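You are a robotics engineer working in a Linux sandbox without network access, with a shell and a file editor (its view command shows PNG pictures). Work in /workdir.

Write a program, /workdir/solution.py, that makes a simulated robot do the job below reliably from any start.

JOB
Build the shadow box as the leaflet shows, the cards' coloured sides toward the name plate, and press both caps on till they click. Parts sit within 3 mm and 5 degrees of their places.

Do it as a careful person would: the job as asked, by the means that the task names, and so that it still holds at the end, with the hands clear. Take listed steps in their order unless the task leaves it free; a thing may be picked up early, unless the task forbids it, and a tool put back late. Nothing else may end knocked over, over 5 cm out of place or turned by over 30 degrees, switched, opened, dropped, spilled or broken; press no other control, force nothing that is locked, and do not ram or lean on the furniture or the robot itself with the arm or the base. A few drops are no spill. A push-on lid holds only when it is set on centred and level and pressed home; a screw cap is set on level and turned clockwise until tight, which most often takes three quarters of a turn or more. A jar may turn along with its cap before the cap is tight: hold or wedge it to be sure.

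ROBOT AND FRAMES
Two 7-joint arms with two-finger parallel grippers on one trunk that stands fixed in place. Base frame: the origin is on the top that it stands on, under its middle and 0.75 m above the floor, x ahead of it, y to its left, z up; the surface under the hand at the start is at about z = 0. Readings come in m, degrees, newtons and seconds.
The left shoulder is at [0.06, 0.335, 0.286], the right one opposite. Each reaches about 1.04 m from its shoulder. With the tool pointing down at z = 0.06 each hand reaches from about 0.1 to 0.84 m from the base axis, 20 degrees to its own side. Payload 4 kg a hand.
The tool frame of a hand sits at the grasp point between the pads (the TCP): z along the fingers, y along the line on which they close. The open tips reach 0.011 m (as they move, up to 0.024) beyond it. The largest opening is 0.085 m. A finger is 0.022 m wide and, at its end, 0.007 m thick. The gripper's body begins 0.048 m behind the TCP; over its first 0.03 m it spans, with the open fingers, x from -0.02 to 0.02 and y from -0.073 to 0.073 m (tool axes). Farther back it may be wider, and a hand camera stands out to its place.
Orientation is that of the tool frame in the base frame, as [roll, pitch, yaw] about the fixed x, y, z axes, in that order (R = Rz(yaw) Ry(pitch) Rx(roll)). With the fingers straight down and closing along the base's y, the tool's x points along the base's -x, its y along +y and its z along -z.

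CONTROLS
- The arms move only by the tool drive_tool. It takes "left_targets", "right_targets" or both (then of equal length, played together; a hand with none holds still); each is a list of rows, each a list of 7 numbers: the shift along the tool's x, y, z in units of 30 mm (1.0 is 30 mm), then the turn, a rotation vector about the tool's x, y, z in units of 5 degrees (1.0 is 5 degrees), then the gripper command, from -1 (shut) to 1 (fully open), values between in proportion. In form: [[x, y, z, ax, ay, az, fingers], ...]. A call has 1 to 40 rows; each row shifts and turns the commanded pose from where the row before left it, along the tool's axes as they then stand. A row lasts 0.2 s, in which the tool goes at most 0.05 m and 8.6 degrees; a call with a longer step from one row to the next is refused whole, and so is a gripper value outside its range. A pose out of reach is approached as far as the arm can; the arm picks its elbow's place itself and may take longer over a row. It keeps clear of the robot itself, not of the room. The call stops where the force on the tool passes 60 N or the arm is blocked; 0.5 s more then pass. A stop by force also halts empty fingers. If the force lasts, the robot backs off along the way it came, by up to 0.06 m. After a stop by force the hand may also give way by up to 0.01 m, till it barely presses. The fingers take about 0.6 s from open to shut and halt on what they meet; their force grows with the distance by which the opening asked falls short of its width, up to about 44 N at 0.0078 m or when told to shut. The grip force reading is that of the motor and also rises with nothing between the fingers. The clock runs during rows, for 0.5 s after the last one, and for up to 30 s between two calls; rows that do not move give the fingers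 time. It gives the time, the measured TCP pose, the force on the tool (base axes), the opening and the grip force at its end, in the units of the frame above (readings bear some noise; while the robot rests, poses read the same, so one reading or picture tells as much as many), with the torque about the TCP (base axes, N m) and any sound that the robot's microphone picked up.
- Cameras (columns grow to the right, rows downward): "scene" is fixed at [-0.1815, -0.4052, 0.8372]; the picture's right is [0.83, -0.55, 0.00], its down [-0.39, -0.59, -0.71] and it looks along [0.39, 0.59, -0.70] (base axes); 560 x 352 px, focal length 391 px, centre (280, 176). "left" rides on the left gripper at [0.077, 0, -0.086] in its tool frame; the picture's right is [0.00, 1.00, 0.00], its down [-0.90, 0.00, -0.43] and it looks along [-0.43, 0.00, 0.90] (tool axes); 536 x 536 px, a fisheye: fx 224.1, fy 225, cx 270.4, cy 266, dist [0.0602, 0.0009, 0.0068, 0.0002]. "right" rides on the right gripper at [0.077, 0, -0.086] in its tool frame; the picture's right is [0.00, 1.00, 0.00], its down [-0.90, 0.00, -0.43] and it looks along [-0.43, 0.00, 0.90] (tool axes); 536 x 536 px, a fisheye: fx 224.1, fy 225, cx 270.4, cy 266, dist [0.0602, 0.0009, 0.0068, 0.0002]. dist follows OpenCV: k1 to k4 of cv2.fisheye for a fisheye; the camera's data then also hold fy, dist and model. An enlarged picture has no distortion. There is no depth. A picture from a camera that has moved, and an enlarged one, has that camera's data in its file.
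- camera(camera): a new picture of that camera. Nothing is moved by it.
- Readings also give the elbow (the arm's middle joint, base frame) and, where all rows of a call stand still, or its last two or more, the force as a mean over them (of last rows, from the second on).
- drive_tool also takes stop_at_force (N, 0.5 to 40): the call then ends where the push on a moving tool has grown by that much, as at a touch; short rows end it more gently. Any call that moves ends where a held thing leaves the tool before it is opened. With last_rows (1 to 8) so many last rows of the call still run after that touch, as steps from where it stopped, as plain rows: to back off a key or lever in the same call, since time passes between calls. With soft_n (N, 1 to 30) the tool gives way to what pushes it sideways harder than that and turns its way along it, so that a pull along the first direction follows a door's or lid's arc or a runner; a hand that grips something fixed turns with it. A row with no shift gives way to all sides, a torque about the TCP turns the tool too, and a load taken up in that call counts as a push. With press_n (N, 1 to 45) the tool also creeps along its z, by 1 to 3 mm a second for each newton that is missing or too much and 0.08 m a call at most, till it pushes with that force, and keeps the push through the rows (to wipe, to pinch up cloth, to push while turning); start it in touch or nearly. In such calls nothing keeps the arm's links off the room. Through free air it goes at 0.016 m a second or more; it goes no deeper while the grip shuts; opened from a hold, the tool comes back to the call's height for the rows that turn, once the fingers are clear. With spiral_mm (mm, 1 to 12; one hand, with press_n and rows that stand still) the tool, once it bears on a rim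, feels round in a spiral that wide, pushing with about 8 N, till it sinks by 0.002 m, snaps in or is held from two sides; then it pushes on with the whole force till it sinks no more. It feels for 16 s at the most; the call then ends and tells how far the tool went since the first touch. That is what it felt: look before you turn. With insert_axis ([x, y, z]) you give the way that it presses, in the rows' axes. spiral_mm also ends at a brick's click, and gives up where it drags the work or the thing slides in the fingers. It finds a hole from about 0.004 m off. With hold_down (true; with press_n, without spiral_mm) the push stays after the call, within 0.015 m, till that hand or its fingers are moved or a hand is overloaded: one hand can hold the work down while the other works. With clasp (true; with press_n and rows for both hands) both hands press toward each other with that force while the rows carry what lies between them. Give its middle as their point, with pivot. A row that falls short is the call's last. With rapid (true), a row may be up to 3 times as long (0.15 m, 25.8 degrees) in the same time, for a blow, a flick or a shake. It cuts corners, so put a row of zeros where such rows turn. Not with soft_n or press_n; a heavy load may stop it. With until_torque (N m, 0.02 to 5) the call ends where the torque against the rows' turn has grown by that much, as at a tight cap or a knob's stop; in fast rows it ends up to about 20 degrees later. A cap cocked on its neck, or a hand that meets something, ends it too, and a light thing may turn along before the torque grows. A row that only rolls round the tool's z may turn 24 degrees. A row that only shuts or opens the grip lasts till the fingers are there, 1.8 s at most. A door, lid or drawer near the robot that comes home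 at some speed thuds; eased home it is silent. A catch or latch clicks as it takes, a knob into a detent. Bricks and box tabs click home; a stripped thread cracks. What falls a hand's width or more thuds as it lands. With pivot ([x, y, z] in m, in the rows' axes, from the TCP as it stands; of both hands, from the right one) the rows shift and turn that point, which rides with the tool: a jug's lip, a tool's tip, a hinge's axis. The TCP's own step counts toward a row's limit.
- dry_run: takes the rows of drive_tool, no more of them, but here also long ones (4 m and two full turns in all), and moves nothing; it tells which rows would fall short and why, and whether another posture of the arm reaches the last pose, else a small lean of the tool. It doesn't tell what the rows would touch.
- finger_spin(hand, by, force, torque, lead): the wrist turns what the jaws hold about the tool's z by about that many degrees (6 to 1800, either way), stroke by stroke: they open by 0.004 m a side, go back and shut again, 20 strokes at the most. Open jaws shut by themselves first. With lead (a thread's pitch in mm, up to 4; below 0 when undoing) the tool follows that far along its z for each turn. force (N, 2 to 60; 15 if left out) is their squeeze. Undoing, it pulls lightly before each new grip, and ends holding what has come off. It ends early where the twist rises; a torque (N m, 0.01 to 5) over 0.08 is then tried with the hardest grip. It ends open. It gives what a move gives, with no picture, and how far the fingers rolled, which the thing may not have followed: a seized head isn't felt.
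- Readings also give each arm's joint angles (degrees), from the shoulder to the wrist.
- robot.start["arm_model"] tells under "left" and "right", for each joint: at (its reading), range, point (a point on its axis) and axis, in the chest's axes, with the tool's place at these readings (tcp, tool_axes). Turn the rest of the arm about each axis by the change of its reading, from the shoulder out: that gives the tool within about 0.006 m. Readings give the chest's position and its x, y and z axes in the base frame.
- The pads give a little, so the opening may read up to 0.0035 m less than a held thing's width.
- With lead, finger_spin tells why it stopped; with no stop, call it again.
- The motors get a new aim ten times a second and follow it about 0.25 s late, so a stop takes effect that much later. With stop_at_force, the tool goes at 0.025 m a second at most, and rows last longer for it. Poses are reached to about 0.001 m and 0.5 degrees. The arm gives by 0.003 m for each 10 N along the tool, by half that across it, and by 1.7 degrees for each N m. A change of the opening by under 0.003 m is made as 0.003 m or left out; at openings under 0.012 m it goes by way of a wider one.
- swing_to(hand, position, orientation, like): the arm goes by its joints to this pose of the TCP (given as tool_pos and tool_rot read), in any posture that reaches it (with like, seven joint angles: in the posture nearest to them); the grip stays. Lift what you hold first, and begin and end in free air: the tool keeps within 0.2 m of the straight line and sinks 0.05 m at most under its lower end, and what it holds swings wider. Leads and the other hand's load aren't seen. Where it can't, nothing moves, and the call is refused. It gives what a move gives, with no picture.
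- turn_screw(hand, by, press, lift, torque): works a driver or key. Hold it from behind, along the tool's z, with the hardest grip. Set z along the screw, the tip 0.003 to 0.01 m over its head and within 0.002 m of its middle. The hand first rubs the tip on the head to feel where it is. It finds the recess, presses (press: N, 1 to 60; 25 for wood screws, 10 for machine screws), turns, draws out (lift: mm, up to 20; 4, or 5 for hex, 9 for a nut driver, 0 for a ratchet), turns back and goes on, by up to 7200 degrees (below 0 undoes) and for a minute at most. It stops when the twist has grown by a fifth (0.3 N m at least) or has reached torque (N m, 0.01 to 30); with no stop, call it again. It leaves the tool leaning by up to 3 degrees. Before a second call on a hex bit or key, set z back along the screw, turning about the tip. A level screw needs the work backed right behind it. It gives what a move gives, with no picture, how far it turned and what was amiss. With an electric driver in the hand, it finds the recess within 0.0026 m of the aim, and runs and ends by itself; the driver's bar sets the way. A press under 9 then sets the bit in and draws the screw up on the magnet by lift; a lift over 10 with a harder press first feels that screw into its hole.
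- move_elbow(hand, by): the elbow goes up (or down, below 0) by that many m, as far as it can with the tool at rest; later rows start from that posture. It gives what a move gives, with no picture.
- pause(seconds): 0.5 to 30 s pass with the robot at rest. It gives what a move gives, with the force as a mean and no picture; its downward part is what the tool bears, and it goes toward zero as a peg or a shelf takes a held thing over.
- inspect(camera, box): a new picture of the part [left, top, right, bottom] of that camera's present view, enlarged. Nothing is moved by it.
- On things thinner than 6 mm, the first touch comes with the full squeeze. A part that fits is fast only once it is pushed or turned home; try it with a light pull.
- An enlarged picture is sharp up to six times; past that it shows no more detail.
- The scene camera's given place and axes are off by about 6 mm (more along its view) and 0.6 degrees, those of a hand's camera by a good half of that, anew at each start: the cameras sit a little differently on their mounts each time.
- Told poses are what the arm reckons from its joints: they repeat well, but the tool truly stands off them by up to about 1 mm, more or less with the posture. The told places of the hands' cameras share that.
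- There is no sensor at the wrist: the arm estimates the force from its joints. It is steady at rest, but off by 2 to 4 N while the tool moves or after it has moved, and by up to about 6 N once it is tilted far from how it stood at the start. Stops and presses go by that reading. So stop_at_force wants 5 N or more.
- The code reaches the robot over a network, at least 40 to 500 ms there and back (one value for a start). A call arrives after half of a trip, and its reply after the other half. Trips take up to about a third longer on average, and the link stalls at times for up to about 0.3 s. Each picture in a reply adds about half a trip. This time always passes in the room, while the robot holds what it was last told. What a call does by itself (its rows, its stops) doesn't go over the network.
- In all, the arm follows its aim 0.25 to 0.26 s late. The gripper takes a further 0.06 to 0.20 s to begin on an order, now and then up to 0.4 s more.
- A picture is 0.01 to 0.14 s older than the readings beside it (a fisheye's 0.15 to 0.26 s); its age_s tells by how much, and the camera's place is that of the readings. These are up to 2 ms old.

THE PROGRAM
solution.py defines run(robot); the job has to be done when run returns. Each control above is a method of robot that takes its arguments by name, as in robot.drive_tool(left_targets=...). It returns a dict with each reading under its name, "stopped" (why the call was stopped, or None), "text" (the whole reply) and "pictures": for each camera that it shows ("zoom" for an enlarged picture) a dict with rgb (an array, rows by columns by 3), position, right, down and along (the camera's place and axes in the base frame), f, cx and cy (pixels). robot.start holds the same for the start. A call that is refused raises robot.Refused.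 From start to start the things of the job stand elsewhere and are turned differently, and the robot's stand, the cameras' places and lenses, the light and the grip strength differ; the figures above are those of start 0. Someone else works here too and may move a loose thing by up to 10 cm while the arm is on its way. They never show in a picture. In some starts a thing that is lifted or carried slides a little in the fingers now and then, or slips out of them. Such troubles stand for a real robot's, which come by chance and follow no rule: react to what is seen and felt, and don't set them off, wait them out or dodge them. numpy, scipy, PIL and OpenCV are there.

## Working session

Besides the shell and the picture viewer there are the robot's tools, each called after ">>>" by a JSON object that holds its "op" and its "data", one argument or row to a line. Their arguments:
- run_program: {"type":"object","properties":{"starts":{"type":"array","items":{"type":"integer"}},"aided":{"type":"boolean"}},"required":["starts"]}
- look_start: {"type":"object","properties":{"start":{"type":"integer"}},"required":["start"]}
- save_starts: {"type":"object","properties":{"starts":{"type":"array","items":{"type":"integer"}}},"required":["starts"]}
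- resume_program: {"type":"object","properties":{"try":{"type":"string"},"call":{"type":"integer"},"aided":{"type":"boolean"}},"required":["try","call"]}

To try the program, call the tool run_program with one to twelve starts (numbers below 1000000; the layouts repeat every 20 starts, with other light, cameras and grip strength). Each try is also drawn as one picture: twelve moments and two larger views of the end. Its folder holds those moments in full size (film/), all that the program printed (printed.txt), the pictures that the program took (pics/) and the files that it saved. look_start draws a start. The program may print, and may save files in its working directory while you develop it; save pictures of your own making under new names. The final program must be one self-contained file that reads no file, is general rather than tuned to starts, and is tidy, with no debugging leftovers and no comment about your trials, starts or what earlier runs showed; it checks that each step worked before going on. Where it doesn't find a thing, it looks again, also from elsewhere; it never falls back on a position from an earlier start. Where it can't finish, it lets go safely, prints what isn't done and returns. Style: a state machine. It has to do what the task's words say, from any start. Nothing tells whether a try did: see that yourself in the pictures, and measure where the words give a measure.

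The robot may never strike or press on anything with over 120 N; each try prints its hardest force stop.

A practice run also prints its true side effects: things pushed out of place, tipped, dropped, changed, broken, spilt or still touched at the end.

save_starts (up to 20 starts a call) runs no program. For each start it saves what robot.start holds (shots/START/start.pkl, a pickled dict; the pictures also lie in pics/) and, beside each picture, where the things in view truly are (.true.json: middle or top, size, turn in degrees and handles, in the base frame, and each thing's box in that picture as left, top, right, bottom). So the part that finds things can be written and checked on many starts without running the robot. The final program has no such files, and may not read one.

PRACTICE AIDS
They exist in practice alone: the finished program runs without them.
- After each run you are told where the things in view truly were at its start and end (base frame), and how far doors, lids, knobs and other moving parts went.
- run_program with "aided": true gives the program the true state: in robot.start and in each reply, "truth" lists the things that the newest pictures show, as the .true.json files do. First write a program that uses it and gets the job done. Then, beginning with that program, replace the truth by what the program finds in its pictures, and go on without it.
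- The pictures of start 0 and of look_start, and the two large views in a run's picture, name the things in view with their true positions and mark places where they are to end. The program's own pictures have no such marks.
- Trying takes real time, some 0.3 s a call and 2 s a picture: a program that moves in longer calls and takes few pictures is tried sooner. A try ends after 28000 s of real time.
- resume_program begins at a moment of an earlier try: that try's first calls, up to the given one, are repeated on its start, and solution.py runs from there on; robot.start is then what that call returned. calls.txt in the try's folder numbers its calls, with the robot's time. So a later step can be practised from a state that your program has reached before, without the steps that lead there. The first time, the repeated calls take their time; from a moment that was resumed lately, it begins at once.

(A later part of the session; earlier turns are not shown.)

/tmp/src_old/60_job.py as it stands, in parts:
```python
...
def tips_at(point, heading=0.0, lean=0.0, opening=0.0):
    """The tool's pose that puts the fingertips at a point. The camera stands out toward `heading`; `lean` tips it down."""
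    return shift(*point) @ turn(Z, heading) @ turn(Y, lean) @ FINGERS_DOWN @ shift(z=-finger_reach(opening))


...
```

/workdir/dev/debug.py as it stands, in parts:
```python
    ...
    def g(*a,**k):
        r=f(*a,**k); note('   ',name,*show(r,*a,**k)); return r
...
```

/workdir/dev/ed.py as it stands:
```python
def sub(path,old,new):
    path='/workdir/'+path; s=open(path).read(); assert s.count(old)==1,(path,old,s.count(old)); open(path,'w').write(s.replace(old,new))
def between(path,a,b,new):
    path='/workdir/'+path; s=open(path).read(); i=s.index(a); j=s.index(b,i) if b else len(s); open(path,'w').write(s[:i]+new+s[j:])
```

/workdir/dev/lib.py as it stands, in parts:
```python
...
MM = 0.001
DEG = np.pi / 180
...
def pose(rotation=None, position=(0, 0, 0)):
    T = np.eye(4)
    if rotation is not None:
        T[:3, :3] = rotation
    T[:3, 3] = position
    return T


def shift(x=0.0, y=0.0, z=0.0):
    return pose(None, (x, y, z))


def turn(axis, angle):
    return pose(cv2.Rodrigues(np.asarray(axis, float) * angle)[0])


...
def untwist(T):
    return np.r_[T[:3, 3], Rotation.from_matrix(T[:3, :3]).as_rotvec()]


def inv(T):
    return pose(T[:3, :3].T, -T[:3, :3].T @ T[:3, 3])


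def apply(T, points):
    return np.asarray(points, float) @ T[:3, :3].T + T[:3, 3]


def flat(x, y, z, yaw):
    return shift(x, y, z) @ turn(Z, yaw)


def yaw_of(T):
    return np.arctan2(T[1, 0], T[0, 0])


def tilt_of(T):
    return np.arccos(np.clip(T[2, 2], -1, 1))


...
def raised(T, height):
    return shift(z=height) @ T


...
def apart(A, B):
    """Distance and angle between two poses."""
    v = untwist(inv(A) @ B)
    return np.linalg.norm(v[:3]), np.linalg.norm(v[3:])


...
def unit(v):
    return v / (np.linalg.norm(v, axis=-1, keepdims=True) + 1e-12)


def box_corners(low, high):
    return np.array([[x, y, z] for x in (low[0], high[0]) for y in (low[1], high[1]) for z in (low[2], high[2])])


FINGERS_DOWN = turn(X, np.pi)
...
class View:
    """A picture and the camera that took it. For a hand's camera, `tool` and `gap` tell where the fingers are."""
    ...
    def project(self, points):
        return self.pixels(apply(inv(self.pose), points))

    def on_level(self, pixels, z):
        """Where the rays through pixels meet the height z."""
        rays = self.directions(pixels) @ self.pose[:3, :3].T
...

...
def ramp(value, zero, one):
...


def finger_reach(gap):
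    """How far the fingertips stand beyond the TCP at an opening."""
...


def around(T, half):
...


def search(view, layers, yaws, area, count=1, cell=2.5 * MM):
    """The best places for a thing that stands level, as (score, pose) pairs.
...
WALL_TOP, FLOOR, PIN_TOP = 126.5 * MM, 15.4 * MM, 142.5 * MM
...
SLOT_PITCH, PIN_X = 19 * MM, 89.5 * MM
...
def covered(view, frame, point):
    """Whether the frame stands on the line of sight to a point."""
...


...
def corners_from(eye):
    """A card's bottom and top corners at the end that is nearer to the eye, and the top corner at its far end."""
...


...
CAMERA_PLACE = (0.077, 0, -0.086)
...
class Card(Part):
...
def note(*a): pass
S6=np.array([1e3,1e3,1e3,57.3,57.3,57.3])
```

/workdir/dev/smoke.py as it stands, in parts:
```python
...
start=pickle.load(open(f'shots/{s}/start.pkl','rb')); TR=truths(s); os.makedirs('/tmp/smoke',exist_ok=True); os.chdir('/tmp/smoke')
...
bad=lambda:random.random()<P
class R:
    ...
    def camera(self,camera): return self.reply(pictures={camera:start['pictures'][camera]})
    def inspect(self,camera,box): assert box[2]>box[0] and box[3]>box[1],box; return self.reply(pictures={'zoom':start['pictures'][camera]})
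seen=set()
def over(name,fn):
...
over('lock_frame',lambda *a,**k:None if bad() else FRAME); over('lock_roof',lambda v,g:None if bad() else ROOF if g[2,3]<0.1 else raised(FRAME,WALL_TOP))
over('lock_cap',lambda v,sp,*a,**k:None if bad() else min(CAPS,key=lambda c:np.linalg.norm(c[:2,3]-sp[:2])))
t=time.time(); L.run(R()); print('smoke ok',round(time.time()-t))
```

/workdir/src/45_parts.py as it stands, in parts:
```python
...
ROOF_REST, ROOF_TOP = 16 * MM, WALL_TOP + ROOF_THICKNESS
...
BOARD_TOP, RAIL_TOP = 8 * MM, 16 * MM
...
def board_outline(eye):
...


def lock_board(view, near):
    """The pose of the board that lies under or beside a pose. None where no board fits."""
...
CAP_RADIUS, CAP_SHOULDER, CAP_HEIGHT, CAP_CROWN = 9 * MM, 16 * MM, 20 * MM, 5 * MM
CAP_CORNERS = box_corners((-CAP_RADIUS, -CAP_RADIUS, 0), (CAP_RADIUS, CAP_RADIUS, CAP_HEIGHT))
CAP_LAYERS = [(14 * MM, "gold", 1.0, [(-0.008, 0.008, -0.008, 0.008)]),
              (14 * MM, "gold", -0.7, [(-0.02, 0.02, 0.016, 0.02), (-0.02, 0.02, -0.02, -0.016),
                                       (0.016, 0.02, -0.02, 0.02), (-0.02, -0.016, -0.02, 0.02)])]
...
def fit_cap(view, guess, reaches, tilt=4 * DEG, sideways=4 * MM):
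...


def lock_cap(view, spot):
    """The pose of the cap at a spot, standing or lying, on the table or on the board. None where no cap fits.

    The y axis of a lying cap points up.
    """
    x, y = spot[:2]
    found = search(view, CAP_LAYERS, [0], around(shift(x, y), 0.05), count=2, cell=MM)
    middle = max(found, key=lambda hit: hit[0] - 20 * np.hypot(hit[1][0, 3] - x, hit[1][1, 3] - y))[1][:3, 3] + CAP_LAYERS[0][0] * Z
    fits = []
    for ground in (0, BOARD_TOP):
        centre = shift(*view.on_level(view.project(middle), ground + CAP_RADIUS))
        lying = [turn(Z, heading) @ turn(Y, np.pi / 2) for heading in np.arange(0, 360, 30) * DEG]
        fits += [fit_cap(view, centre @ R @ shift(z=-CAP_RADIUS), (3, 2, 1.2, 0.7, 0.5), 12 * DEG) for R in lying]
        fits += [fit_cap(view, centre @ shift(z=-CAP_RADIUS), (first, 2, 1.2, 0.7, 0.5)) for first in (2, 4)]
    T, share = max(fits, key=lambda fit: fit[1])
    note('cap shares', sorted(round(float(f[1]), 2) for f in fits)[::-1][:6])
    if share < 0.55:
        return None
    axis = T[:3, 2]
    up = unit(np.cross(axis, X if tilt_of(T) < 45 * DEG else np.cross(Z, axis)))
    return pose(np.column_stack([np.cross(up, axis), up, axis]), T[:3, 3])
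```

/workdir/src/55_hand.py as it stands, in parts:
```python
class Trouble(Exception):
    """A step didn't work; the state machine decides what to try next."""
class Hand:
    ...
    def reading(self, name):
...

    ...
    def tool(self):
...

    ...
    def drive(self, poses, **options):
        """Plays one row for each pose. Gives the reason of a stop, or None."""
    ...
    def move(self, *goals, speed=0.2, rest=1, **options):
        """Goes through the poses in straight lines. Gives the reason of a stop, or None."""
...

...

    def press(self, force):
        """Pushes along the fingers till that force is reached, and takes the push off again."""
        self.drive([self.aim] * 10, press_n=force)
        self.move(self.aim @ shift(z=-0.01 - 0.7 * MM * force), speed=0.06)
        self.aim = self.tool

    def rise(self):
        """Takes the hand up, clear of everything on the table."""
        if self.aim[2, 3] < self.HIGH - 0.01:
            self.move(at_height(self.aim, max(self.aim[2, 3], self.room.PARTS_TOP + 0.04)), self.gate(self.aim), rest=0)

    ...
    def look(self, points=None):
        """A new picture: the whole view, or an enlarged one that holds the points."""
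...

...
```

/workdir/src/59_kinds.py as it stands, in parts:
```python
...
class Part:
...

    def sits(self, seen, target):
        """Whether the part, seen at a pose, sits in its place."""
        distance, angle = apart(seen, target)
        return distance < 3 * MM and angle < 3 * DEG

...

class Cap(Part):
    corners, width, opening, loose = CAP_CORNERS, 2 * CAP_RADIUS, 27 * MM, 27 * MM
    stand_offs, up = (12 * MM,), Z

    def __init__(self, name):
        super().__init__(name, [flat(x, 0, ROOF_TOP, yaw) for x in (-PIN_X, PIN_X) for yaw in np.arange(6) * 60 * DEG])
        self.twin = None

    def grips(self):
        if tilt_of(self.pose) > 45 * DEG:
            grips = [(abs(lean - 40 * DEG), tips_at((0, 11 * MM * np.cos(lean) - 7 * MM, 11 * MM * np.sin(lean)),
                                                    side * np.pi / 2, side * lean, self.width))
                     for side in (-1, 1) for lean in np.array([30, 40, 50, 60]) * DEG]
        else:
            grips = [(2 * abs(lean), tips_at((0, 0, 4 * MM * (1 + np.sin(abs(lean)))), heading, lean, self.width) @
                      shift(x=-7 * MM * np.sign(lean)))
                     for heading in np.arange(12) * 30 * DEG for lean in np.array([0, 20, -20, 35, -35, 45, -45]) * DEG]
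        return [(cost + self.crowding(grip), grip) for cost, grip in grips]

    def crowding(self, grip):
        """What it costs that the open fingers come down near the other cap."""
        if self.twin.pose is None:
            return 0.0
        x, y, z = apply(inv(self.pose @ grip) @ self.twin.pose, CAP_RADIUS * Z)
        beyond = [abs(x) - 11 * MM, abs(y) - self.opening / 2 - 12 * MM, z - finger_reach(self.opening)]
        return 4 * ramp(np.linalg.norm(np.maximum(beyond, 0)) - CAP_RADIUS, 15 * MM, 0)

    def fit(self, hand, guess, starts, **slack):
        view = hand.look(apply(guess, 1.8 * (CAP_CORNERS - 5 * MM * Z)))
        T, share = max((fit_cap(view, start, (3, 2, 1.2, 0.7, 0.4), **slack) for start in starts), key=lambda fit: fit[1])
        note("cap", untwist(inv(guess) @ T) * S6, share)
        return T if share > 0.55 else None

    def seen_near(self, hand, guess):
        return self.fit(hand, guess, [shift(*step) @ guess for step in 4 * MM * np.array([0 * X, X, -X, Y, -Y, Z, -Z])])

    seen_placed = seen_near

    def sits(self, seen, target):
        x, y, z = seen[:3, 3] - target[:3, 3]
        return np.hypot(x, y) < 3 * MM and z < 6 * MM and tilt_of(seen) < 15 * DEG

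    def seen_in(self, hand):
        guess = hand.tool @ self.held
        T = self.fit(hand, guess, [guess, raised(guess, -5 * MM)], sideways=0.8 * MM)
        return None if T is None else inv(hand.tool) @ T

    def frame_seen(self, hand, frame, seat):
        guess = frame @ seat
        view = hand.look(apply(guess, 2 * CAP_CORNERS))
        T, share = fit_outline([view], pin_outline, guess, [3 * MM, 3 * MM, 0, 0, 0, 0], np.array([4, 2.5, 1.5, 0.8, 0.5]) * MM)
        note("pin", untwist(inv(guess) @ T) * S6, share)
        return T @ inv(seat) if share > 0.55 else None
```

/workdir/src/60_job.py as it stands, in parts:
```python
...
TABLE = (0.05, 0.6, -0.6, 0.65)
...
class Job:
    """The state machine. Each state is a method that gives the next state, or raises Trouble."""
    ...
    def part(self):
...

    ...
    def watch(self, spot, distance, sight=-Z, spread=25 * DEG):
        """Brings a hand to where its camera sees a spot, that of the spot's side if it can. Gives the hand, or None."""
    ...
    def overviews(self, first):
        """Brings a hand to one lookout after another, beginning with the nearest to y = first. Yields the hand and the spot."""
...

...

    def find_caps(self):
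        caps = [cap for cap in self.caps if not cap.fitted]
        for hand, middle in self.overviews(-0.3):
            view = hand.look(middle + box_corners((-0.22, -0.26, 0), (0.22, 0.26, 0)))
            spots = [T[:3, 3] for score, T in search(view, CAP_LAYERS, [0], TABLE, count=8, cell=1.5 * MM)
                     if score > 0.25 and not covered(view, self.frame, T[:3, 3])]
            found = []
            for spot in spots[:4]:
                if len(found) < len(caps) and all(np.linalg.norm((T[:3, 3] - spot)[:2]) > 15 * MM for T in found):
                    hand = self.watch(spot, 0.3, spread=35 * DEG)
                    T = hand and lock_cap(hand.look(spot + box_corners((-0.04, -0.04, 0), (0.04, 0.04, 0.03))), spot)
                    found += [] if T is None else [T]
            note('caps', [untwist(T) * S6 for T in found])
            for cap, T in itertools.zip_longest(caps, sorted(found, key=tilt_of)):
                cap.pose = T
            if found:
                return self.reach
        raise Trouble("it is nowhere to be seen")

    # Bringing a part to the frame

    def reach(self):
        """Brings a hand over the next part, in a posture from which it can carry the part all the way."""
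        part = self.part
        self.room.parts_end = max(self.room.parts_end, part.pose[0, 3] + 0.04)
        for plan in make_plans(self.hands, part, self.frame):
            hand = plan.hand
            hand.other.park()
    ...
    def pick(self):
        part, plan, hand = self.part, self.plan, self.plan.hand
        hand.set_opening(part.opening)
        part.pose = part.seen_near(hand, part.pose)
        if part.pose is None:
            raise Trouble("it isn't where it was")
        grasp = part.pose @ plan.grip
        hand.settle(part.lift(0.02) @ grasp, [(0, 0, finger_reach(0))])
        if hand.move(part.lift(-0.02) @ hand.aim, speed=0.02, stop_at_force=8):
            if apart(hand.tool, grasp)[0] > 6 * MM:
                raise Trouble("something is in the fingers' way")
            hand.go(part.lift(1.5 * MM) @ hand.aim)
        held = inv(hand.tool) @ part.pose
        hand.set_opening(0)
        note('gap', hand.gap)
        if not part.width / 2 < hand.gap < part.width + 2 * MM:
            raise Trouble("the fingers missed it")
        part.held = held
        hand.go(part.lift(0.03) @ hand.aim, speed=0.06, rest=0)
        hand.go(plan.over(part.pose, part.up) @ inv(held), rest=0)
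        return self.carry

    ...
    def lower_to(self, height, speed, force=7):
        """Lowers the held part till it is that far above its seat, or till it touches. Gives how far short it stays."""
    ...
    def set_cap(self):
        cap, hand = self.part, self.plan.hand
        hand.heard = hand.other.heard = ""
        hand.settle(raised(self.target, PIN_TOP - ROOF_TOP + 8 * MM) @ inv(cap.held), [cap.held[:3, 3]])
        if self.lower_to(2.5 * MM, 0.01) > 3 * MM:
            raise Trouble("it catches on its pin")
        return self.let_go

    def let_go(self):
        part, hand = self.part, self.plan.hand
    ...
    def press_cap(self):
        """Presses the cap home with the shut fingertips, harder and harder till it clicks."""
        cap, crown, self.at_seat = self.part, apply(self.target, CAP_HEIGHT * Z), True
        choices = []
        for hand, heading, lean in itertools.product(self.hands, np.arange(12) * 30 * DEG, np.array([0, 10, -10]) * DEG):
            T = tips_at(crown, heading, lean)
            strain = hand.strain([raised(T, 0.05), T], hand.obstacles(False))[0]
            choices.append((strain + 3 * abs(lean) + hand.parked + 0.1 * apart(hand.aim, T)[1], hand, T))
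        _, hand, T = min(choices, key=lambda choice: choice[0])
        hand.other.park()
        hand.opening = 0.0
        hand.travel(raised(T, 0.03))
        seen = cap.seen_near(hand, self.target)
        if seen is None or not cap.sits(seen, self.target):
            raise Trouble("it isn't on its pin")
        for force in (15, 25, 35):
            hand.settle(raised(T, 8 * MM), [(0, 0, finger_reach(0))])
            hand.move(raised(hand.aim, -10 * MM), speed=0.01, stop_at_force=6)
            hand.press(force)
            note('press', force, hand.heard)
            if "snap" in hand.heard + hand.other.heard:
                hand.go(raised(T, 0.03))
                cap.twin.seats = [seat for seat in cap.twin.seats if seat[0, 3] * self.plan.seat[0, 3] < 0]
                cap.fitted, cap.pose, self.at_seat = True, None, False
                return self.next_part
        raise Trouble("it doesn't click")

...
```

```bash
cd /workdir && cat > /tmp/e.py <<'E'
import sys; sys.path.insert(0,'dev')
from ed import *
f='src/45_parts.py'
between(f,'def lock_cap(',None,'''def rested(view, T):
    """The pose of a cap seen at T, given that it stands or lies on the table or on the board. A lying cap's y points up."""
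    if tilt_of(T) < 45 * DEG:
        axes, height = turn(Z, yaw_of(T))[:3, :3], CAP_HEIGHT / 2
    else:
        axis, height = unit(T[:3, 2] * [1, 1, 0]), CAP_RADIUS
        axes = np.column_stack([np.cross(Z, axis), Z, axis])
    middle = apply(T, CAP_HEIGHT / 2 * Z)
    ground = BOARD_TOP if middle[2] - height > 2 * MM else 0.0
    return pose(axes, view.on_level(view.project(middle), ground + height)) @ shift(z=-CAP_HEIGHT / 2)


def lock_cap(view, spot, yaw):
    """The pose of the cap near a spot, lying or else standing at that yaw. None where no cap fits."""
    found = search(view, CAP_LAYERS, [0], around(shift(*spot), 0.05), count=2, cell=MM)
    score, place = max(found, key=lambda hit: hit[0] - 20 * np.linalg.norm(hit[1][:3, 3] - spot))
    lying, fits = [turn(Z, heading) @ turn(Y, np.pi / 2) for heading in np.arange(0, 360, 30) * DEG], []
    for ground in (0, BOARD_TOP):
        centre = shift(*view.on_level(view.project(place[:3, 3] + CAP_LAYERS[0][0] * Z), ground + CAP_RADIUS))
        fits += [fit_cap(view, centre @ R @ shift(z=-CAP_RADIUS), (3, 2, 1.2, 0.7, 0.5), 12 * DEG) for R in lying]
        fits += [fit_cap(view, centre @ flat(0, 0, -CAP_RADIUS, yaw), (first, 2, 1.2, 0.7, 0.5)) for first in (2, 4)]
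    T, share = max(fits, key=lambda fit: fit[1])
    note('cap shares', sorted(round(float(f[1]), 2) for f in fits)[::-1][:6], untwist(T) * S6)
    return rested(view, T) if share > 0.55 and share + score > 1.1 else None
''')
f='src/59_kinds.py'
between(f,'class Cap(Part):','    def sits(self, seen, target):\n        x, y, z','''class Cap(Part):
    corners, width, opening, loose = CAP_CORNERS, 2 * CAP_RADIUS, 27 * MM, 27 * MM
    stand_offs, up = (28 * MM,), Z

    def __init__(self, name):
        super().__init__(name, [flat(x, 0, ROOF_TOP, yaw) for x in (-PIN_X, PIN_X) for yaw in np.arange(6) * 60 * DEG])
        self.twin = None
        self.clutter = np.zeros((0, 3))

    def grips(self):
        """Deep grips that keep the fingers off what is near and let the camera look down on the cap's crown."""
        if tilt_of(self.pose) > 45 * DEG:
            grips = [(abs(lean - 40 * DEG), tips_at((0, 11 * MM * np.cos(lean) - 7 * MM, 11 * MM * np.sin(lean)),
                                                    side * np.pi / 2, side * lean, self.width))
                     for side in (-1, 1) for lean in np.array([30, 40, 50, 60]) * DEG]
        else:
            styles = [(0, 0), (0, 6 * MM), (0, -6 * MM)] + [(lean * DEG, -7 * MM * np.sign(lean)) for lean in (20, -20, 35, -35, 45, -45)]
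            grips = [(1.5 * abs(lean) + 50 * abs(aside),
                      tips_at((0, 0, (2.5 + 4 * np.sin(abs(lean))) * MM), heading, lean, self.width) @ shift(x=aside))
                     for heading in np.arange(12) * 30 * DEG for lean, aside in styles]
        return [(cost + self.crowding(grip) + 1.5 * ramp(unit(apply(grip, CAMERA_PLACE))[2], 0.8, 0.2), grip) for cost, grip in grips]

    def crowding(self, grip):
        """What it costs that the open fingers come down near the board's rails, its edge or the other cap."""
        points = self.clutter if self.twin.pose is None else np.vstack([self.clutter, apply(self.twin.pose, CAP_CORNERS)])
        points = points[points[:, 2] > apply(self.pose, CAP_CORNERS)[:, 2].min() + 4 * MM]
        x, y, z = apply(inv(self.pose @ grip), points).T
        beyond = np.maximum([np.abs(x) - 11 * MM, np.abs(y) - self.opening / 2 - 10 * MM, z - finger_reach(self.opening)], 0)
        return 5 * ramp(np.linalg.norm(beyond, axis=0).min(initial=1.0), 8 * MM, 0) ** 2

    def fit(self, view, guess, starts, **slack):
        T, share = max((fit_cap(view, start, (3, 2, 1.2, 0.7, 0.4), **slack) for start in starts), key=lambda fit: fit[1])
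        note("cap", untwist(inv(guess) @ T) * S6, share)
        return T if share > 0.55 else None

    def seen_near(self, hand, guess):
        view = hand.look(apply(guess, CAP_BOX))
        T = self.fit(view, guess, [shift(*step) @ guess for step in 4 * MM * np.array([0 * X, X, -X, Y, -Y, Z, -Z])])
        return T if T is None or T[2, 3] > WALL_TOP / 2 else rested(view, T)

    seen_placed = seen_near

''')
sub(f,'''T = self.fit(hand, guess, [guess, raised(guess, -5 * MM)], sideways=0.8 * MM)''','''T = self.fit(hand.look(apply(guess, CAP_BOX)), guess, [guess, raised(guess, -5 * MM)], sideways=0.8 * MM)''')
sub(f,'apply(guess, 2 * CAP_CORNERS)','apply(guess, CAP_BOX)')
sub('src/45_parts.py','CAP_LAYERS = [','CAP_BOX = box_corners((-0.017, -0.017, -0.008), (0.017, 0.017, 0.028))\nCAP_LAYERS = [')
f='src/60_job.py'
between(f,'    def find_caps(self):','    # Bringing a part','''    def find_caps(self):
        caps = [cap for cap in self.caps if not cap.fitted]
        for hand, middle in self.overviews(-0.3):
            view = hand.look(middle + box_corners((-0.22, -0.26, 0), (0.22, 0.26, 0)))
            spots = [T[:3, 3] for score, T in search(view, CAP_LAYERS, [0], TABLE, count=8, cell=1.5 * MM)
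                     if score > 0.22 and not covered(view, self.frame, T[:3, 3])]
            board = lock_board(view, shift(*spots[0])) if spots else None
            found = []
            for spot in spots[:4]:
                if len(found) < len(caps) and all(np.linalg.norm((T[:3, 3] - spot)[:2]) > 15 * MM for T in found):
                    hand = self.watch(spot, 0.3, spread=35 * DEG)
                    T = hand and lock_cap(hand.look(spot + 2.4 * CAP_BOX * [1, 1, 0.4]), spot, 0.0 if board is None else yaw_of(board))
                    found += [] if T is None else [T]
            note('caps', [untwist(T) * S6 for T in found])
            for cap, T in itertools.zip_longest(caps, sorted(found, key=tilt_of)):
                cap.pose, cap.clutter = T, np.zeros((0, 3)) if board is None else apply(board, board_outline(Z)[:, :3])
            if found:
                return self.reach
        raise Trouble("it is nowhere to be seen")

''')
sub(f,'''            if apart(hand.tool, grasp)[0] > 6 * MM:
                raise''','''            if apart(hand.tool, grasp)[0] > 3.5 * MM:
                part.refused.add(plan.key)
                raise''')
sub(f,'''        if self.lower_to(2.5 * MM, 0.01) > 3 * MM:
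            raise Trouble("it catches on its pin")
''','''        if self.lower_to(2.5 * MM, 0.01) > 3 * MM:
            hand.press(8, spiral_mm=4, insert_axis=(-Z @ hand.aim[:3, :3]).tolist())
            if self.lower_to(2.5 * MM, 0.01) > 3 * MM:
                raise Trouble("it catches on its pin")
''')
sub(f,'''            hand.press(force)
''','''            hand.press(force)
''')
f='src/55_hand.py'
between(f,'    def press(self','    def rise(self','''    def press(self, force, **options):
        """Pushes down till that force is reached, and takes the push off again."""
        self.drive([self.aim] * 10, press_n=force, **options)
        note('pressed', self.readings['text'][:300], untwist(inv(self.aim) @ self.tool) * S6)
        self.aim = self.tool
        self.move(raised(self.aim, 2 * MM + 0.6 * MM * force), speed=0.06)
        note('relieved', untwist(inv(self.aim) @ self.tool) * S6, self.reading('contact_force'))
        self.aim = self.tool

''')
E
python /tmp/e.py && dev/mklib.sh; grep -h -A3 "press_n" runs/017_start{1,9}/log.txt | head -20 | cut -c1-200
```

```text
    drive right {'press_n': 15} None F [-0.7 -1.2 13.3] gap 0.0 err [-0.01 -1.11  1.49  0.3   0.1  -0.1 ] snap
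press 15 snap
next_part second cap 601.3
reach second cap 601.3
--
    drive right {'press_n': 15} None F [-0.5 -1.5 14.1] gap 0.0 err [ 0.6 -0.7  0.8  0.1  0.2  0.1] 
press 15 snap
next_part  645.8
--
    drive left {'press_n': 15} None F [-4.4  3.9 14.4] gap 0.0 err [ 0.1  0.   1.2 -0.1  0.1  0.1] snap
press 15 snap
next_part second cap 496.9
reach second cap 496.9
--
    drive left {'press_n': 15} None F [-1.8  3.8 14. ] gap 0.0 err [0.1 0.3 1.1 0.  0.  0. ] snap
press 15 snap
next_part  535.5
```

```bash
cd /workdir && cat > /tmp/e.py <<'E'
import sys; sys.path.insert(0,'dev')
from ed import *
f='src/55_hand.py'
between(f,'    def press(self','    def rise(self','''    def press(self, force, lift, **options):
        """Pushes down till that force is reached, takes the push off again and lifts the hand."""
        self.drive([self.aim] * 10, press_n=force, **options)
        note('pressed', self.readings['text'][:300] if options else '', untwist(inv(self.aim) @ self.tool) * S6)
        self.aim = self.tool
        self.move(raised(self.aim, lift + 0.55 * MM * force), speed=0.06)
        note('relieved', untwist(inv(self.aim) @ self.tool) * S6, self.reading('contact_force'))
        self.aim = self.tool

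''')
f='src/60_job.py'
sub(f,'hand.press(8, spiral_mm=4,','hand.press(6, 1 * MM, spiral_mm=4,')
sub(f,'hand.press(force)','hand.press(force, 12 * MM)')
s=open('dev/smoke.py').read()
s=s.replace("over('lock_cap'","over('lock_board',lambda *a:None if bad() else flat(*g('roof board')[0]['centre'][:2],0,g('roof board')[0]['yaw']*DEG)); over('rested',lambda v,T:T)\nover('lock_cap'")
open('dev/smoke.py','w').write(s)
E
python /tmp/e.py; cat > dev/exp6.py <<'E'
_grips=Card.grips
Card.grips=lambda self:[(c-(3 if abs(tilt_of(g@FINGERS_DOWN)/DEG-27)<1 and abs(abs(apply(g,CAMERA_PLACE)[0])-0.155)<0.002 else 0),g) for c,g in _grips(self)]
_seen_in=Card.seen_in
def seen_in(self,hand):
    held=_seen_in(self,hand)
    if held is not None:
        T=hand.tool@held; c=corners_from(apply(inv(T),hand.eye)); hand.look(apply(T,c[2:]))
        sv=View(hand.robot.start['pictures']['scene']); p=sv.project(apply(T,(0,0,-0.07)))
        r=hand.robot.inspect(camera='scene',box=[int(p[0]-50),int(p[1]-45),int(p[0]+50),int(p[1]+45)])
        pickle.dump(dict(T=T,frame=JOB[0].frame,pic=r['pictures']['zoom'],name=self.colour,end=np.sign(c[0,0])),open('scene_%04d.pkl'%hand.readings['clock'],'wb'))
    return held
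Card.seen_in=seen_in
_set=Job.set_cap
def set_cap(self):
    if self.part.name=='first cap' and self.part.troubles==0: self.part.held=shift(2.2*MM,1.2*MM)@self.part.held
    return _set(self)
Job.set_cap=set_cap
E
dev/build.sh dev/debug.py dev/exp4.py dev/exp6.py && sed -i 's/def inspect(self,camera,box): assert/def inspect(self,camera,box):\n        assert/' dev/smoke.py && python dev/smoke.py 8 | tail -3 && python dev/smoke.py 19 0.1 | tail -12; grep make_plans /tmp/smoke/log.txt | tail -4
```

```text
The shadow box is built, and both caps have clicked.
smoke ok 10
red card: it has slipped out
purple card: it isn't where it was
purple card: it has slipped out
teal card: it catches on the mouth of its slot
teal card: it catches on the mouth of its slot
teal card: the frame isn't where it was
gold card: it isn't where it was
gold card: it catches on the mouth of its slot
first cap: it sits awry
first cap: the fingers missed it
The shadow box is built, and both caps have clicked.
smoke ok 14
    make_plans 6 [('right', array([-0.  ,  6.  , 25.92, -0.  , -0.  , 90.01]), -22, 0, 0.028, 0.0)]
    make_plans 6 [('right', array([ 0.  ,  0.  , 25.92, -0.  ,  0.  ,  0.  ]), 0, 0, 0.028, 0.0)]
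    make_plans 6 [('right', array([-0.  , -6.  , 25.92, -0.  , -0.  , 90.01]), -22, 0, 0.028, 0.0)]
    make_plans 6 [('right', array([-0.  ,  6.  , 25.92, -0.  , -0.  , 90.01]), -22, 0, 0.028, 0.0)]
```

>>> {"op": "run_program", "data": {
  "starts": [1,8,11,12,19,9]
}}

```text
start 1: the program ran to its end; ended at 661 s after 411 calls; force stops 0; side effects: none; picture: runs/018_start1/film.png
truly, at the start (base frame, m): shadow box frame middle [0.216, -0.051, 0.071], turned -68.0 degrees; blue sky card middle [0.438, 0.208, 0.063], turned -86.0 degrees; pink ridge card middle [0.295, 0.198, 0.063], turned -86.0 degrees; orange ridge card middle [0.367, 0.203, 0.063], turned -86.0 degrees; red ridge card middle [0.223, 0.193, 0.063], turned -86.0 degrees; purple ridge card middle [0.402, 0.206, 0.063], turned -86.0 degrees; teal ridge card middle [0.259, 0.196, 0.063], turned -86.0 degrees; gold window card middle [0.331, 0.201, 0.063], turned -86.0 degrees; frosted roof middle [0.364, -0.404, 0.025], turned 91.0 degrees; gold pin cap middle [0.36, -0.219, 0.018], turned 12.0 degrees; gold pin cap middle [0.408, -0.236, 0.018], turned 146.0 degrees; shadow box leaflet middle [0.583, -0.115, 0.133], turned -91.0 degrees; roof board middle [0.323, -0.322, 0.008], turned -86.0 degrees; card stand middle [0.331, 0.201, 0.015], turned -86.0 degrees
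truly, at the end (base frame, m): shadow box frame middle [0.216, -0.052, 0.071], turned -68.0 degrees; blue sky card middle [0.279, -0.027, 0.071], turned -68.0 degrees; pink ridge card middle [0.262, -0.034, 0.071], turned -68.0 degrees; orange ridge card middle [0.244, -0.041, 0.071], turned -68.0 degrees; red ridge card middle [0.227, -0.048, 0.071], turned -68.0 degrees; purple ridge card middle [0.209, -0.055, 0.071], turned -68.0 degrees; teal ridge card middle [0.191, -0.062, 0.071], turned -68.0 degrees; gold window card middle [0.174, -0.069, 0.071], turned -68.0 degrees; frosted roof middle [0.227, -0.048, 0.139], turned 112.0 degrees; gold pin cap middle [0.26, -0.131, 0.143], turned 31.0 degrees; gold pin cap middle [0.193, 0.036, 0.143], turned 163.0 degrees; teal t-shirt middle [0.325, 0.481, 0.032], its own corners (two of the hem, then the upper outer ends) [[0.404, 0.485, 0.001], [0.332, 0.477, 0.001], [0.276, 0.579, 0.001], [0.38, 0.404, 0.001]], the middle of its top edge [0.241, 0.504, 0.005], 20% lying open; roof board middle [0.323, -0.322, 0.008], turned -86.0 degrees; shadow box leaflet middle [0.583, -0.115, 0.133], turned -91.0 degrees
roof: the frame isn't where it was
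roof: the right hand was stopped: stopped in row 1 (right hand): the held thing left the tool; the commanded pose is now the measured one
The shadow box is built, and both caps have clicked.

start 8: the program ran to its end; ended at 1024 s after 538 calls; force stops 0; side effects: shadow cap1 on the floor; picture: runs/018_start8/film.png
truly, at the start (base frame, m): shadow box frame middle [0.203, -0.003, 0.071], turned 146.0 degrees; blue sky card middle [0.384, 0.257, 0.063], turned -89.0 degrees; pink ridge card middle [0.24, 0.254, 0.063], turned -89.0 degrees; orange ridge card middle [0.312, 0.256, 0.063], turned -89.0 degrees; red ridge card middle [0.168, 0.252, 0.063], turned -89.0 degrees; purple ridge card middle [0.348, 0.256, 0.063], turned -89.0 degrees; teal ridge card middle [0.204, 0.253, 0.063], turned -89.0 degrees; gold window card middle [0.276, 0.255, 0.063], turned -89.0 degrees; frosted roof middle [0.293, -0.265, 0.028], turned -90.0 degrees; gold pin cap middle [0.194, -0.209, 0.018], turned 16.0 degrees; gold pin cap middle [0.171, -0.384, 0.009], turned 0.0 degrees; shadow box leaflet middle [0.533, 0.049, 0.133], turned -88.0 degrees; card stand middle [0.276, 0.255, 0.015], turned -89.0 degrees; roof board middle [0.268, -0.265, 0.008], turned -90.0 degrees
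truly, at the end (base frame, m): shadow box frame middle [0.203, -0.004, 0.071], turned 146.0 degrees; blue sky card middle [0.165, -0.06, 0.071], turned 146.0 degrees; pink ridge card middle [0.176, -0.045, 0.071], turned 146.0 degrees; orange ridge card middle [0.186, -0.029, 0.071], turned 146.0 degrees; red ridge card middle [0.196, -0.013, 0.071], turned 146.0 degrees; purple ridge card middle [0.207, 0.003, 0.071], turned 146.0 degrees; teal ridge card middle [0.219, 0.019, 0.071], turned 146.0 degrees; gold window card middle [0.229, 0.035, 0.071], turned 146.0 degrees; frosted roof middle [0.197, -0.014, 0.139], turned -34.0 degrees; gold pin cap middle [0.271, -0.063, 0.143], turned 13.0 degrees; teal t-shirt middle [0.275, 0.531, 0.032], its own corners (two of the hem, then the upper outer ends) [[0.354, 0.535, 0.001], [0.282, 0.527, 0.001], [0.226, 0.629, 0.001], [0.33, 0.454, 0.001]], the middle of its top edge [0.191, 0.554, 0.005], 20% lying open
second cap: the frame isn't where it was
second cap: the frame isn't where it was
second cap: the right hand was stopped: stopped in row 5 (right hand): the held thing left the tool; the commanded pose is now the measured one
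second cap: it is nowhere to be seen
second cap: it is nowhere to be seen
second cap: it is nowhere to be seen
second cap: it is nowhere to be seen
second cap: it is nowhere to be seen
Not fitted: second cap

start 11: the program ran to its end; ended at 537 s after 368 calls; force stops 0; side effects: none; picture: runs/018_start11/film.png
truly, at the start (base frame, m): shadow box frame middle [0.242, 0.058, 0.071], turned -162.0 degrees; blue sky card middle [0.384, 0.3, 0.063], turned -98.0 degrees; pink ridge card middle [0.242, 0.319, 0.063], turned -98.0 degrees; orange ridge card middle [0.313, 0.309, 0.063], turned -98.0 degrees; red ridge card middle [0.17, 0.328, 0.063], turned -98.0 degrees; purple ridge card middle [0.349, 0.304, 0.063], turned -98.0 degrees; teal ridge card middle [0.206, 0.323, 0.063], turned -98.0 degrees; gold window card middle [0.277, 0.314, 0.063], turned -98.0 degrees; frosted roof middle [0.305, -0.208, 0.028], turned -86.0 degrees; gold pin cap middle [0.197, -0.137, 0.018], turned -74.0 degrees; gold pin cap middle [0.213, -0.306, 0.018], turned 166.0 degrees; shadow box leaflet middle [0.542, 0.04, 0.133], turned -88.0 degrees; roof board middle [0.28, -0.21, 0.008], turned -86.0 degrees; teal t-shirt middle [0.275, 0.581, 0.032], its own corners (two of the hem, then the upper outer ends) [[0.354, 0.585, 0.001], [0.282, 0.577, 0.001], [0.226, 0.679, 0.001], [0.33, 0.504, 0.001]], the middle of its top edge [0.191, 0.604, 0.005], 20% lying open; card stand middle [0.277, 0.314, 0.015], turned -98.0 degrees
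truly, at the end (base frame, m): shadow box frame middle [0.243, 0.057, 0.071], turned -163.0 degrees; blue sky card middle [0.263, -0.008, 0.071], turned -163.0 degrees; pink ridge card middle [0.258, 0.01, 0.071], turned -163.0 degrees; orange ridge card middle [0.253, 0.028, 0.071], turned -163.0 degrees; red ridge card middle [0.247, 0.046, 0.071], turned -163.0 degrees; purple ridge card middle [0.241, 0.064, 0.071], turned -163.0 degrees; teal ridge card middle [0.235, 0.083, 0.071], turned -163.0 degrees; gold window card middle [0.23, 0.1, 0.071], turned -163.0 degrees; frosted roof middle [0.246, 0.046, 0.139], turned -163.0 degrees; gold pin cap middle [0.332, 0.072, 0.143], turned -91.0 degrees; gold pin cap middle [0.161, 0.02, 0.143], turned 148.0 degrees; roof board middle [0.28, -0.21, 0.008], turned -86.0 degrees
The shadow box is built, and both caps have clicked.

start 12: the program ran to its end; ended at 617 s after 362 calls; force stops 0; side effects: none; picture: runs/018_start12/film.png
truly, at the start (base frame, m): shadow box frame middle [0.199, 0.053, 0.071], turned -90.0 degrees; blue sky card middle [0.385, 0.311, 0.063], turned -91.0 degrees; pink ridge card middle [0.241, 0.315, 0.063], turned -91.0 degrees; orange ridge card middle [0.313, 0.313, 0.063], turned -91.0 degrees; red ridge card middle [0.169, 0.317, 0.063], turned -91.0 degrees; purple ridge card middle [0.349, 0.312, 0.063], turned -91.0 degrees; teal ridge card middle [0.205, 0.316, 0.063], turned -91.0 degrees; gold window card middle [0.277, 0.314, 0.063], turned -91.0 degrees; frosted roof middle [0.302, -0.163, 0.028], turned 93.0 degrees; gold pin cap middle [0.246, -0.309, 0.018], turned -76.0 degrees; gold pin cap middle [0.175, -0.332, 0.01], turned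 -17.0 degrees; shadow box leaflet middle [0.536, 0.019, 0.133], turned -92.0 degrees; card stand middle [0.277, 0.314, 0.015], turned -91.0 degrees; roof board middle [0.253, -0.204, 0.008], turned -86.0 degrees
truly, at the end (base frame, m): shadow box frame middle [0.201, 0.053, 0.071], turned -89.0 degrees; blue sky card middle [0.268, 0.053, 0.071], turned -89.0 degrees; pink ridge card middle [0.25, 0.053, 0.071], turned -89.0 degrees; orange ridge card middle [0.23, 0.053, 0.071], turned -89.0 degrees; red ridge card middle [0.212, 0.052, 0.071], turned -89.0 degrees; purple ridge card middle [0.193, 0.052, 0.071], turned -89.0 degrees; teal ridge card middle [0.174, 0.051, 0.071], turned -89.0 degrees; gold window card middle [0.154, 0.052, 0.071], turned -89.0 degrees; frosted roof middle [0.212, 0.052, 0.139], turned 91.0 degrees; gold pin cap middle [0.21, 0.142, 0.143], turned -80.0 degrees; gold pin cap middle [0.213, -0.037, 0.143], turned 41.0 degrees; card stand middle [0.277, 0.314, 0.015], turned -91.0 degrees; shadow box leaflet middle [0.536, 0.019, 0.133], turned -92.0 degrees
The shadow box is built, and both caps have clicked.

start 19: the program ran to its end; ended at 709 s after 394 calls; force stops 0; side effects: none; picture: runs/018_start19/film.png
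truly, at the start (base frame, m): shadow box frame middle [0.208, 0.141, 0.071], turned 158.0 degrees; blue sky card middle [0.377, 0.452, 0.063], turned -75.0 degrees; pink ridge card middle [0.238, 0.415, 0.063], turned -75.0 degrees; orange ridge card middle [0.308, 0.434, 0.063], turned -75.0 degrees; red ridge card middle [0.169, 0.396, 0.063], turned -75.0 degrees; purple ridge card middle [0.342, 0.443, 0.063], turned -75.0 degrees; teal ridge card middle [0.203, 0.406, 0.063], turned -75.0 degrees; gold window card middle [0.273, 0.424, 0.063], turned -75.0 degrees; frosted roof middle [0.298, -0.225, 0.025], turned 70.0 degrees; gold pin cap middle [0.325, -0.052, 0.018], turned -43.0 degrees; gold pin cap middle [0.262, -0.082, 0.018], turned -24.0 degrees; shadow box leaflet middle [0.544, 0.184, 0.133], turned -90.0 degrees; teal t-shirt middle [0.275, 0.681, 0.032], its own corners (two of the hem, then the upper outer ends) [[0.354, 0.685, 0.001], [0.282, 0.677, 0.001], [0.225, 0.779, 0.001], [0.329, 0.604, 0.001]], the middle of its top edge [0.191, 0.704, 0.005], 20% lying open; card stand middle [0.273, 0.424, 0.015], turned -75.0 degrees; roof board middle [0.274, -0.129, 0.008], turned -99.0 degrees
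truly, at the end (base frame, m): shadow box frame middle [0.209, 0.138, 0.071], turned 156.0 degrees; blue sky card middle [0.182, 0.075, 0.071], turned 156.0 degrees; pink ridge card middle [0.19, 0.093, 0.071], turned 156.0 degrees; orange ridge card middle [0.198, 0.11, 0.071], turned 156.0 degrees; red ridge card middle [0.205, 0.128, 0.071], turned 156.0 degrees; purple ridge card middle [0.213, 0.145, 0.071], turned 156.0 degrees; teal ridge card middle [0.22, 0.163, 0.071], turned 156.0 degrees; gold window card middle [0.228, 0.18, 0.071], turned 157.0 degrees; frosted roof middle [0.205, 0.128, 0.139], turned -24.0 degrees; gold pin cap middle [0.287, 0.092, 0.143], turned -27.0 degrees; gold pin cap middle [0.123, 0.164, 0.143], turned 41.0 degrees; teal t-shirt middle [0.275, 0.681, 0.032], its own corners (two of the hem, then the upper outer ends) [[0.354, 0.685, 0.001], [0.282, 0.677, 0.001], [0.225, 0.779, 0.001], [0.329, 0.604, 0.001]], the middle of its top edge [0.191, 0.704, 0.005], 20% lying open; card stand middle [0.273, 0.424, 0.015], turned -75.0 degrees
purple card: it catches on the mouth of its slot
second cap: it isn't where it was
The shadow box is built, and both caps have clicked.

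start 9: the program ran to its end; ended at 545 s after 370 calls; force stops 0; side effects: none; picture: runs/018_start9/film.png
truly, at the start (base frame, m): shadow box frame middle [0.213, 0.045, 0.071], turned 4.0 degrees; blue sky card middle [0.385, 0.287, 0.063], turned -96.0 degrees; pink ridge card middle [0.242, 0.302, 0.063], turned -96.0 degrees; orange ridge card middle [0.314, 0.294, 0.063], turned -96.0 degrees; red ridge card middle [0.171, 0.309, 0.063], turned -96.0 degrees; purple ridge card middle [0.35, 0.291, 0.063], turned -96.0 degrees; teal ridge card middle [0.206, 0.306, 0.063], turned -96.0 degrees; gold window card middle [0.278, 0.298, 0.063], turned -96.0 degrees; frosted roof middle [0.335, -0.313, 0.027], turned 15.0 degrees; gold pin cap middle [0.278, -0.153, 0.018], turned 167.0 degrees; gold pin cap middle [0.267, -0.205, 0.018], turned -67.0 degrees; shadow box leaflet middle [0.537, 0.039, 0.133], turned -88.0 degrees; card stand middle [0.278, 0.298, 0.015], turned -96.0 degrees; teal t-shirt middle [0.275, 0.581, 0.032], its own corners (two of the hem, then the upper outer ends) [[0.354, 0.585, 0.001], [0.282, 0.577, 0.001], [0.226, 0.679, 0.001], [0.33, 0.504, 0.001]], the middle of its top edge [0.191, 0.604, 0.005], 20% lying open; roof board middle [0.254, -0.253, 0.008], turned -84.0 degrees
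truly, at the end (base frame, m): shadow box frame middle [0.215, 0.047, 0.071], turned 6.0 degrees; blue sky card middle [0.208, 0.115, 0.071], turned 6.0 degrees; pink ridge card middle [0.21, 0.097, 0.071], turned 6.0 degrees; orange ridge card middle [0.212, 0.077, 0.071], turned 6.0 degrees; red ridge card middle [0.214, 0.059, 0.071], turned 6.0 degrees; purple ridge card middle [0.215, 0.039, 0.071], turned 6.0 degrees; teal ridge card middle [0.218, 0.02, 0.071], turned 6.0 degrees; gold window card middle [0.22, 0.002, 0.071], turned 6.0 degrees; frosted roof middle [0.214, 0.059, 0.139], turned -175.0 degrees; gold pin cap middle [0.124, 0.05, 0.143], turned 22.0 degrees; card stand middle [0.278, 0.298, 0.015], turned -96.0 degrees
purple card: it isn't where it was
The shadow box is built, and both caps have clicked.
```

```bash
cd /workdir && for s in 1 8 9 11 12 19; do echo "== $s"; grep -E "card held|^short" runs/018_start$s/log.txt | head -40 | sed -E 's/card held//; s/ +/ /g; s/(\.[0-9])[0-9]+/\1/g; s/True/T/g; s/False/F/g' | awk '/bottom/{n=split($0,a,"bottom"); printf "%s", a[1]; if(++k%2==0) printf "\n"; next}' ; done
```

```text
== 1
 [-0.0 0.0 0.9 -0.2 1.0 -0.0] [ T T] 0.6  [-0. 0.1 -0.0 0.3 0.0 -0.2] [ T] 0.8 
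 [ 0.0 0.2 -0.2 -0.2 -1.8 -0.3] [ T T] 0.8  [ 0. -0.0 -0. 0.0 0.0 0.0] [ T] 0.8 
 [-0.0 0.2 0.9 -0.2 1.2 -0.4] [ T T] 0.8  [-0. -0.0 0. 0.5 -0.0 0.0] [ T] 0.8 
 [-0.0 0.2 0.9 -0.2 1.3 -0.5 ] [ T T] 0.8  [ 0. 0.0 -0.0 0.0 0.0 0.0] [ T] 0.8 
 [-0.0 0.1 0.8 -0.1 1.2 -0.4 ] [ T T] 0.8  [ 0. 0.1 -0.0 0.1 0.1 -0.1 ] [ T] 0.8 
 [-0.0 0.2 0.1 -0.1 0.6 -0.5 ] [ T T] 0.7  [ 0. -0. -0.0 0.0 0.3 0.0] [ T] 0.7 
 [-0.0 0.2 1. -0.1 1.5 -0.1 ] [ T T] 0.8  [ 0. 0.0 -0.0 0.0 0.3 -0.1] [ T] 0.8 
== 8
 [-0.0 0.1 0.5 -0.0 1.0 0.0] [ T T] 0.9  [ 0. 0.0 -0. -0.0 -0.0 0.0] [ T] 0.9 
 [-0.0 -0.0 0.3 -0.0 0.4 0.0] [ T T] 1.0  [-0. 0.0 0. -0.0 -0.0 -0.0] [ T] 0.9 
 [ 0.0 0.1 1.0 0.2 -1.4 0.0] [ T T] 0.9  [ 0. -0.1 0. 0.2 0.0 -0.2] [ T] 0.9 
 [-0. -0.1 0.0 0.1 0.5 0.3] [ T T] 1.0  [-0. -0.0 -0. -0.1 0. 0.0] [F] 0.9 
 [ 0.0 0.2 1.3 0.1 -1.6 0.1] [ T T] 0.7  [-0. -0.0 0. 0.2 0.0 -0.1] [ T] 0.9 
 [ 0. -0.1 0.0 0.0 -0.5 0.0] [ T T] 0.8  [ 0. -0.0 -0.0 0.0 0.2 0.0] [ T] 0.8 
 [ 0.0 0.2 1.1 0.1 -1.5 0.1] [ T T] 0.7  [-0. -0.1 -0. 0.0 -0. -0.3] [ T] 0.9 
== 9
 [-0.0 0.2 0.9 -0.0 1.4 -0.0] [ T T] 0.9  [ 0. 0.0 -0.0 -0.0 0.0 0.0] [ T] 0.9 
 [-0.0 0.2 1.5 -0.0 1.7 -0.0] [ T T] 0.9  [ 0. -0.0 -0.0 -0.0 0.0 0.0] [ T] 0.8 
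 [-0.1 0.1 2.5 -0.0 1.8 0.0] [ T T] 0.9  [ 0. 0.0 -0. -0.0 0.0 -0.0] [ T] 0.8 
 [-0.0 0.2 1.0 -0.0 1.6 -0.0] [ T T] 0.9  [ 0. 0.0 -0.0 0.0 0.0 -0.0] [ T] 0.8 
 [-0.0 0.2 0.8 -0.0 1.6 -0.0] [ T T] 0.9  [-0. 0.0 0. 0.1 -0.0 0.0] [ T] 0.9 
 [-0.0 0.1 1.4 -0.0 1.6 0.0] [ T T] 0.9  [-0. 0.0 0.0 -0.0 -0.0 0.0] [ T] 0.9 
 [-0.0 0.2 1.5 -0.0 1.7 -0.0] [ T T] 0.9  [ 0. 0.0 -0.0 0.0 0.0 -0.0] [ T] 0.8 
== 11
 [ 0.0 -0.1 0.9 -0.0 -1.5 0.0] [ T T] 0.6  [ 0. 0.0 -0. 0.0 -0. -0.1] [ T] 0.7 
 [ 0.0 -0.2 0.9 0.2 -1.4 -0.2 ] [ T T] 0.8  [-0. -0.0 -0.0 0.0 -0.0 -0.0] [ T] 0.9 
 [ 0.0 -0.3 1.4 0.3 -1.7 -0.2] [ T T] 0.8  [-0. -0. -0. 0.1 -0.0 -0.0] [ T] 0.8 
 [ 0.0 -0.2 0.7 0.2 -1.4 -0.2] [ T T] 0.7  [-0. 0.0 -0.0 -0.0 -0.0 0.0] [ T] 0.8 
 [ 0.0 -0.2 0.9 0.2 -1.3 -0.1] [ T T] 0.7  [-0. 0.0 -0.0 -0.0 -0.0 0.0] [ T] 0.8 
 [ 0.0 -0.2 1.2 0.3 -1.6 -0.1] [ T T] 0.8  [-0. 0.0 0. 0.3 -0.0 0.0] [ T] 0.8 
 [ 0.0 -0.2 1.2 0.2 -1.1 -0.2 ] [ T T] 0.9  [-0. -0.0 -0.0 0.0 -0.2 -0.0] [ T] 0.9 
== 12
 [-0.0 -0.1 0.7 0.0 1.4 0.0] [ T T] 0.9  [ 0. 0.0 -0. 0.2 0.0 -0.0] [ T] 0.9 
 [-0.0 -0.0 1.2 0.0 1.5 -0.0] [ T T] 0.9  [ 0. -0.0 -0.0 -0.2 0.1 0.0] [ T] 0.9 
 [-0.0 -0.1 1.6 0.1 1.8 0.0] [ T T] 0.9  [ 0. -0.0 -0.0 -0.0 0.2 0.0] [ T] 0.9 
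 [-0.0 0.0 1.1 -0.0 1.4 -0.4 ] [ T T] 0.8  [ 0. -0.0 -0. 0.1 0.0 0.1] [ T] 0.9 
 [-0.0 -0.1 1.0 0.0 1.6 0.0] [ T T] 0.9  [ 0. -0.0 -0.0 0.1 0.2 0.0] [ T] 0.9 
 [-0.0 -0.1 1.3 0.0 1.5 0.1] [ T T] 0.8  [ 0. -0.0 -0.0 0.2 0.2 0.0] [ T] 0.9 
 [-0.0 -0.0 1.0 0.0 1.4 -0.0] [ T T] 0.9  [ 0. 0.0 -0.0 0.0 0.3 -0.0] [ T] 0.9 
== 19
 [-0.0 0.1 0.3 -0.0 2.7 0.1] [ T T] 0.7  [ 0. -0.0 0. -0.0 0.0 -0.1] [ T] 0.9 
 [ 0. 0.1 -0.8 0.1 1.1 0.0] [ T T] 0.8  [ 0. -0.0 0.0 -0.1 0.0 -0.0] [ T] 0.9 
 [ 0.0 0.0 1.2 0.1 -1.6 -0.1] [ T T] 0.9  [-0. 0.0 -0.0 -0.0 -0.0 0.1 ] [ T] 0.9 
 [ 0.0 0.1 1.3 0.1 -1.6 -0.0] [ T T] 0.9  [-0. -0.0 -0. 0.0 -0.0 0.0] [ T] 0.8 
 [-0.0 0.1 -0.0 0.1 1.8 -0.0] [ T T] 0.9  [0.0 0.0 0.5 0.3 4.9 0.1] [ T] 0.8 
 [ 0.3 0.1 6.8 0.2 -1.9 -0.0] [ T T] 0.8  [ 0. 0.1 0.0 -0.2 0.6 0.0] [ T] 0.7 
 [ 0.0 0.1 1.0 0.1 -1.5 -0.0] [ T T] 0.9  [ 0.0 0.0 0.1 -0.1 1.1 0.0] [ T] 0.8 
 [ 0.0 0.2 1.3 0.1 -1.6 0.0] [ T T] 0.9  [-0. -0.0 -0. 0.0 -0.0 -0.0] [ T] 0.9 
```

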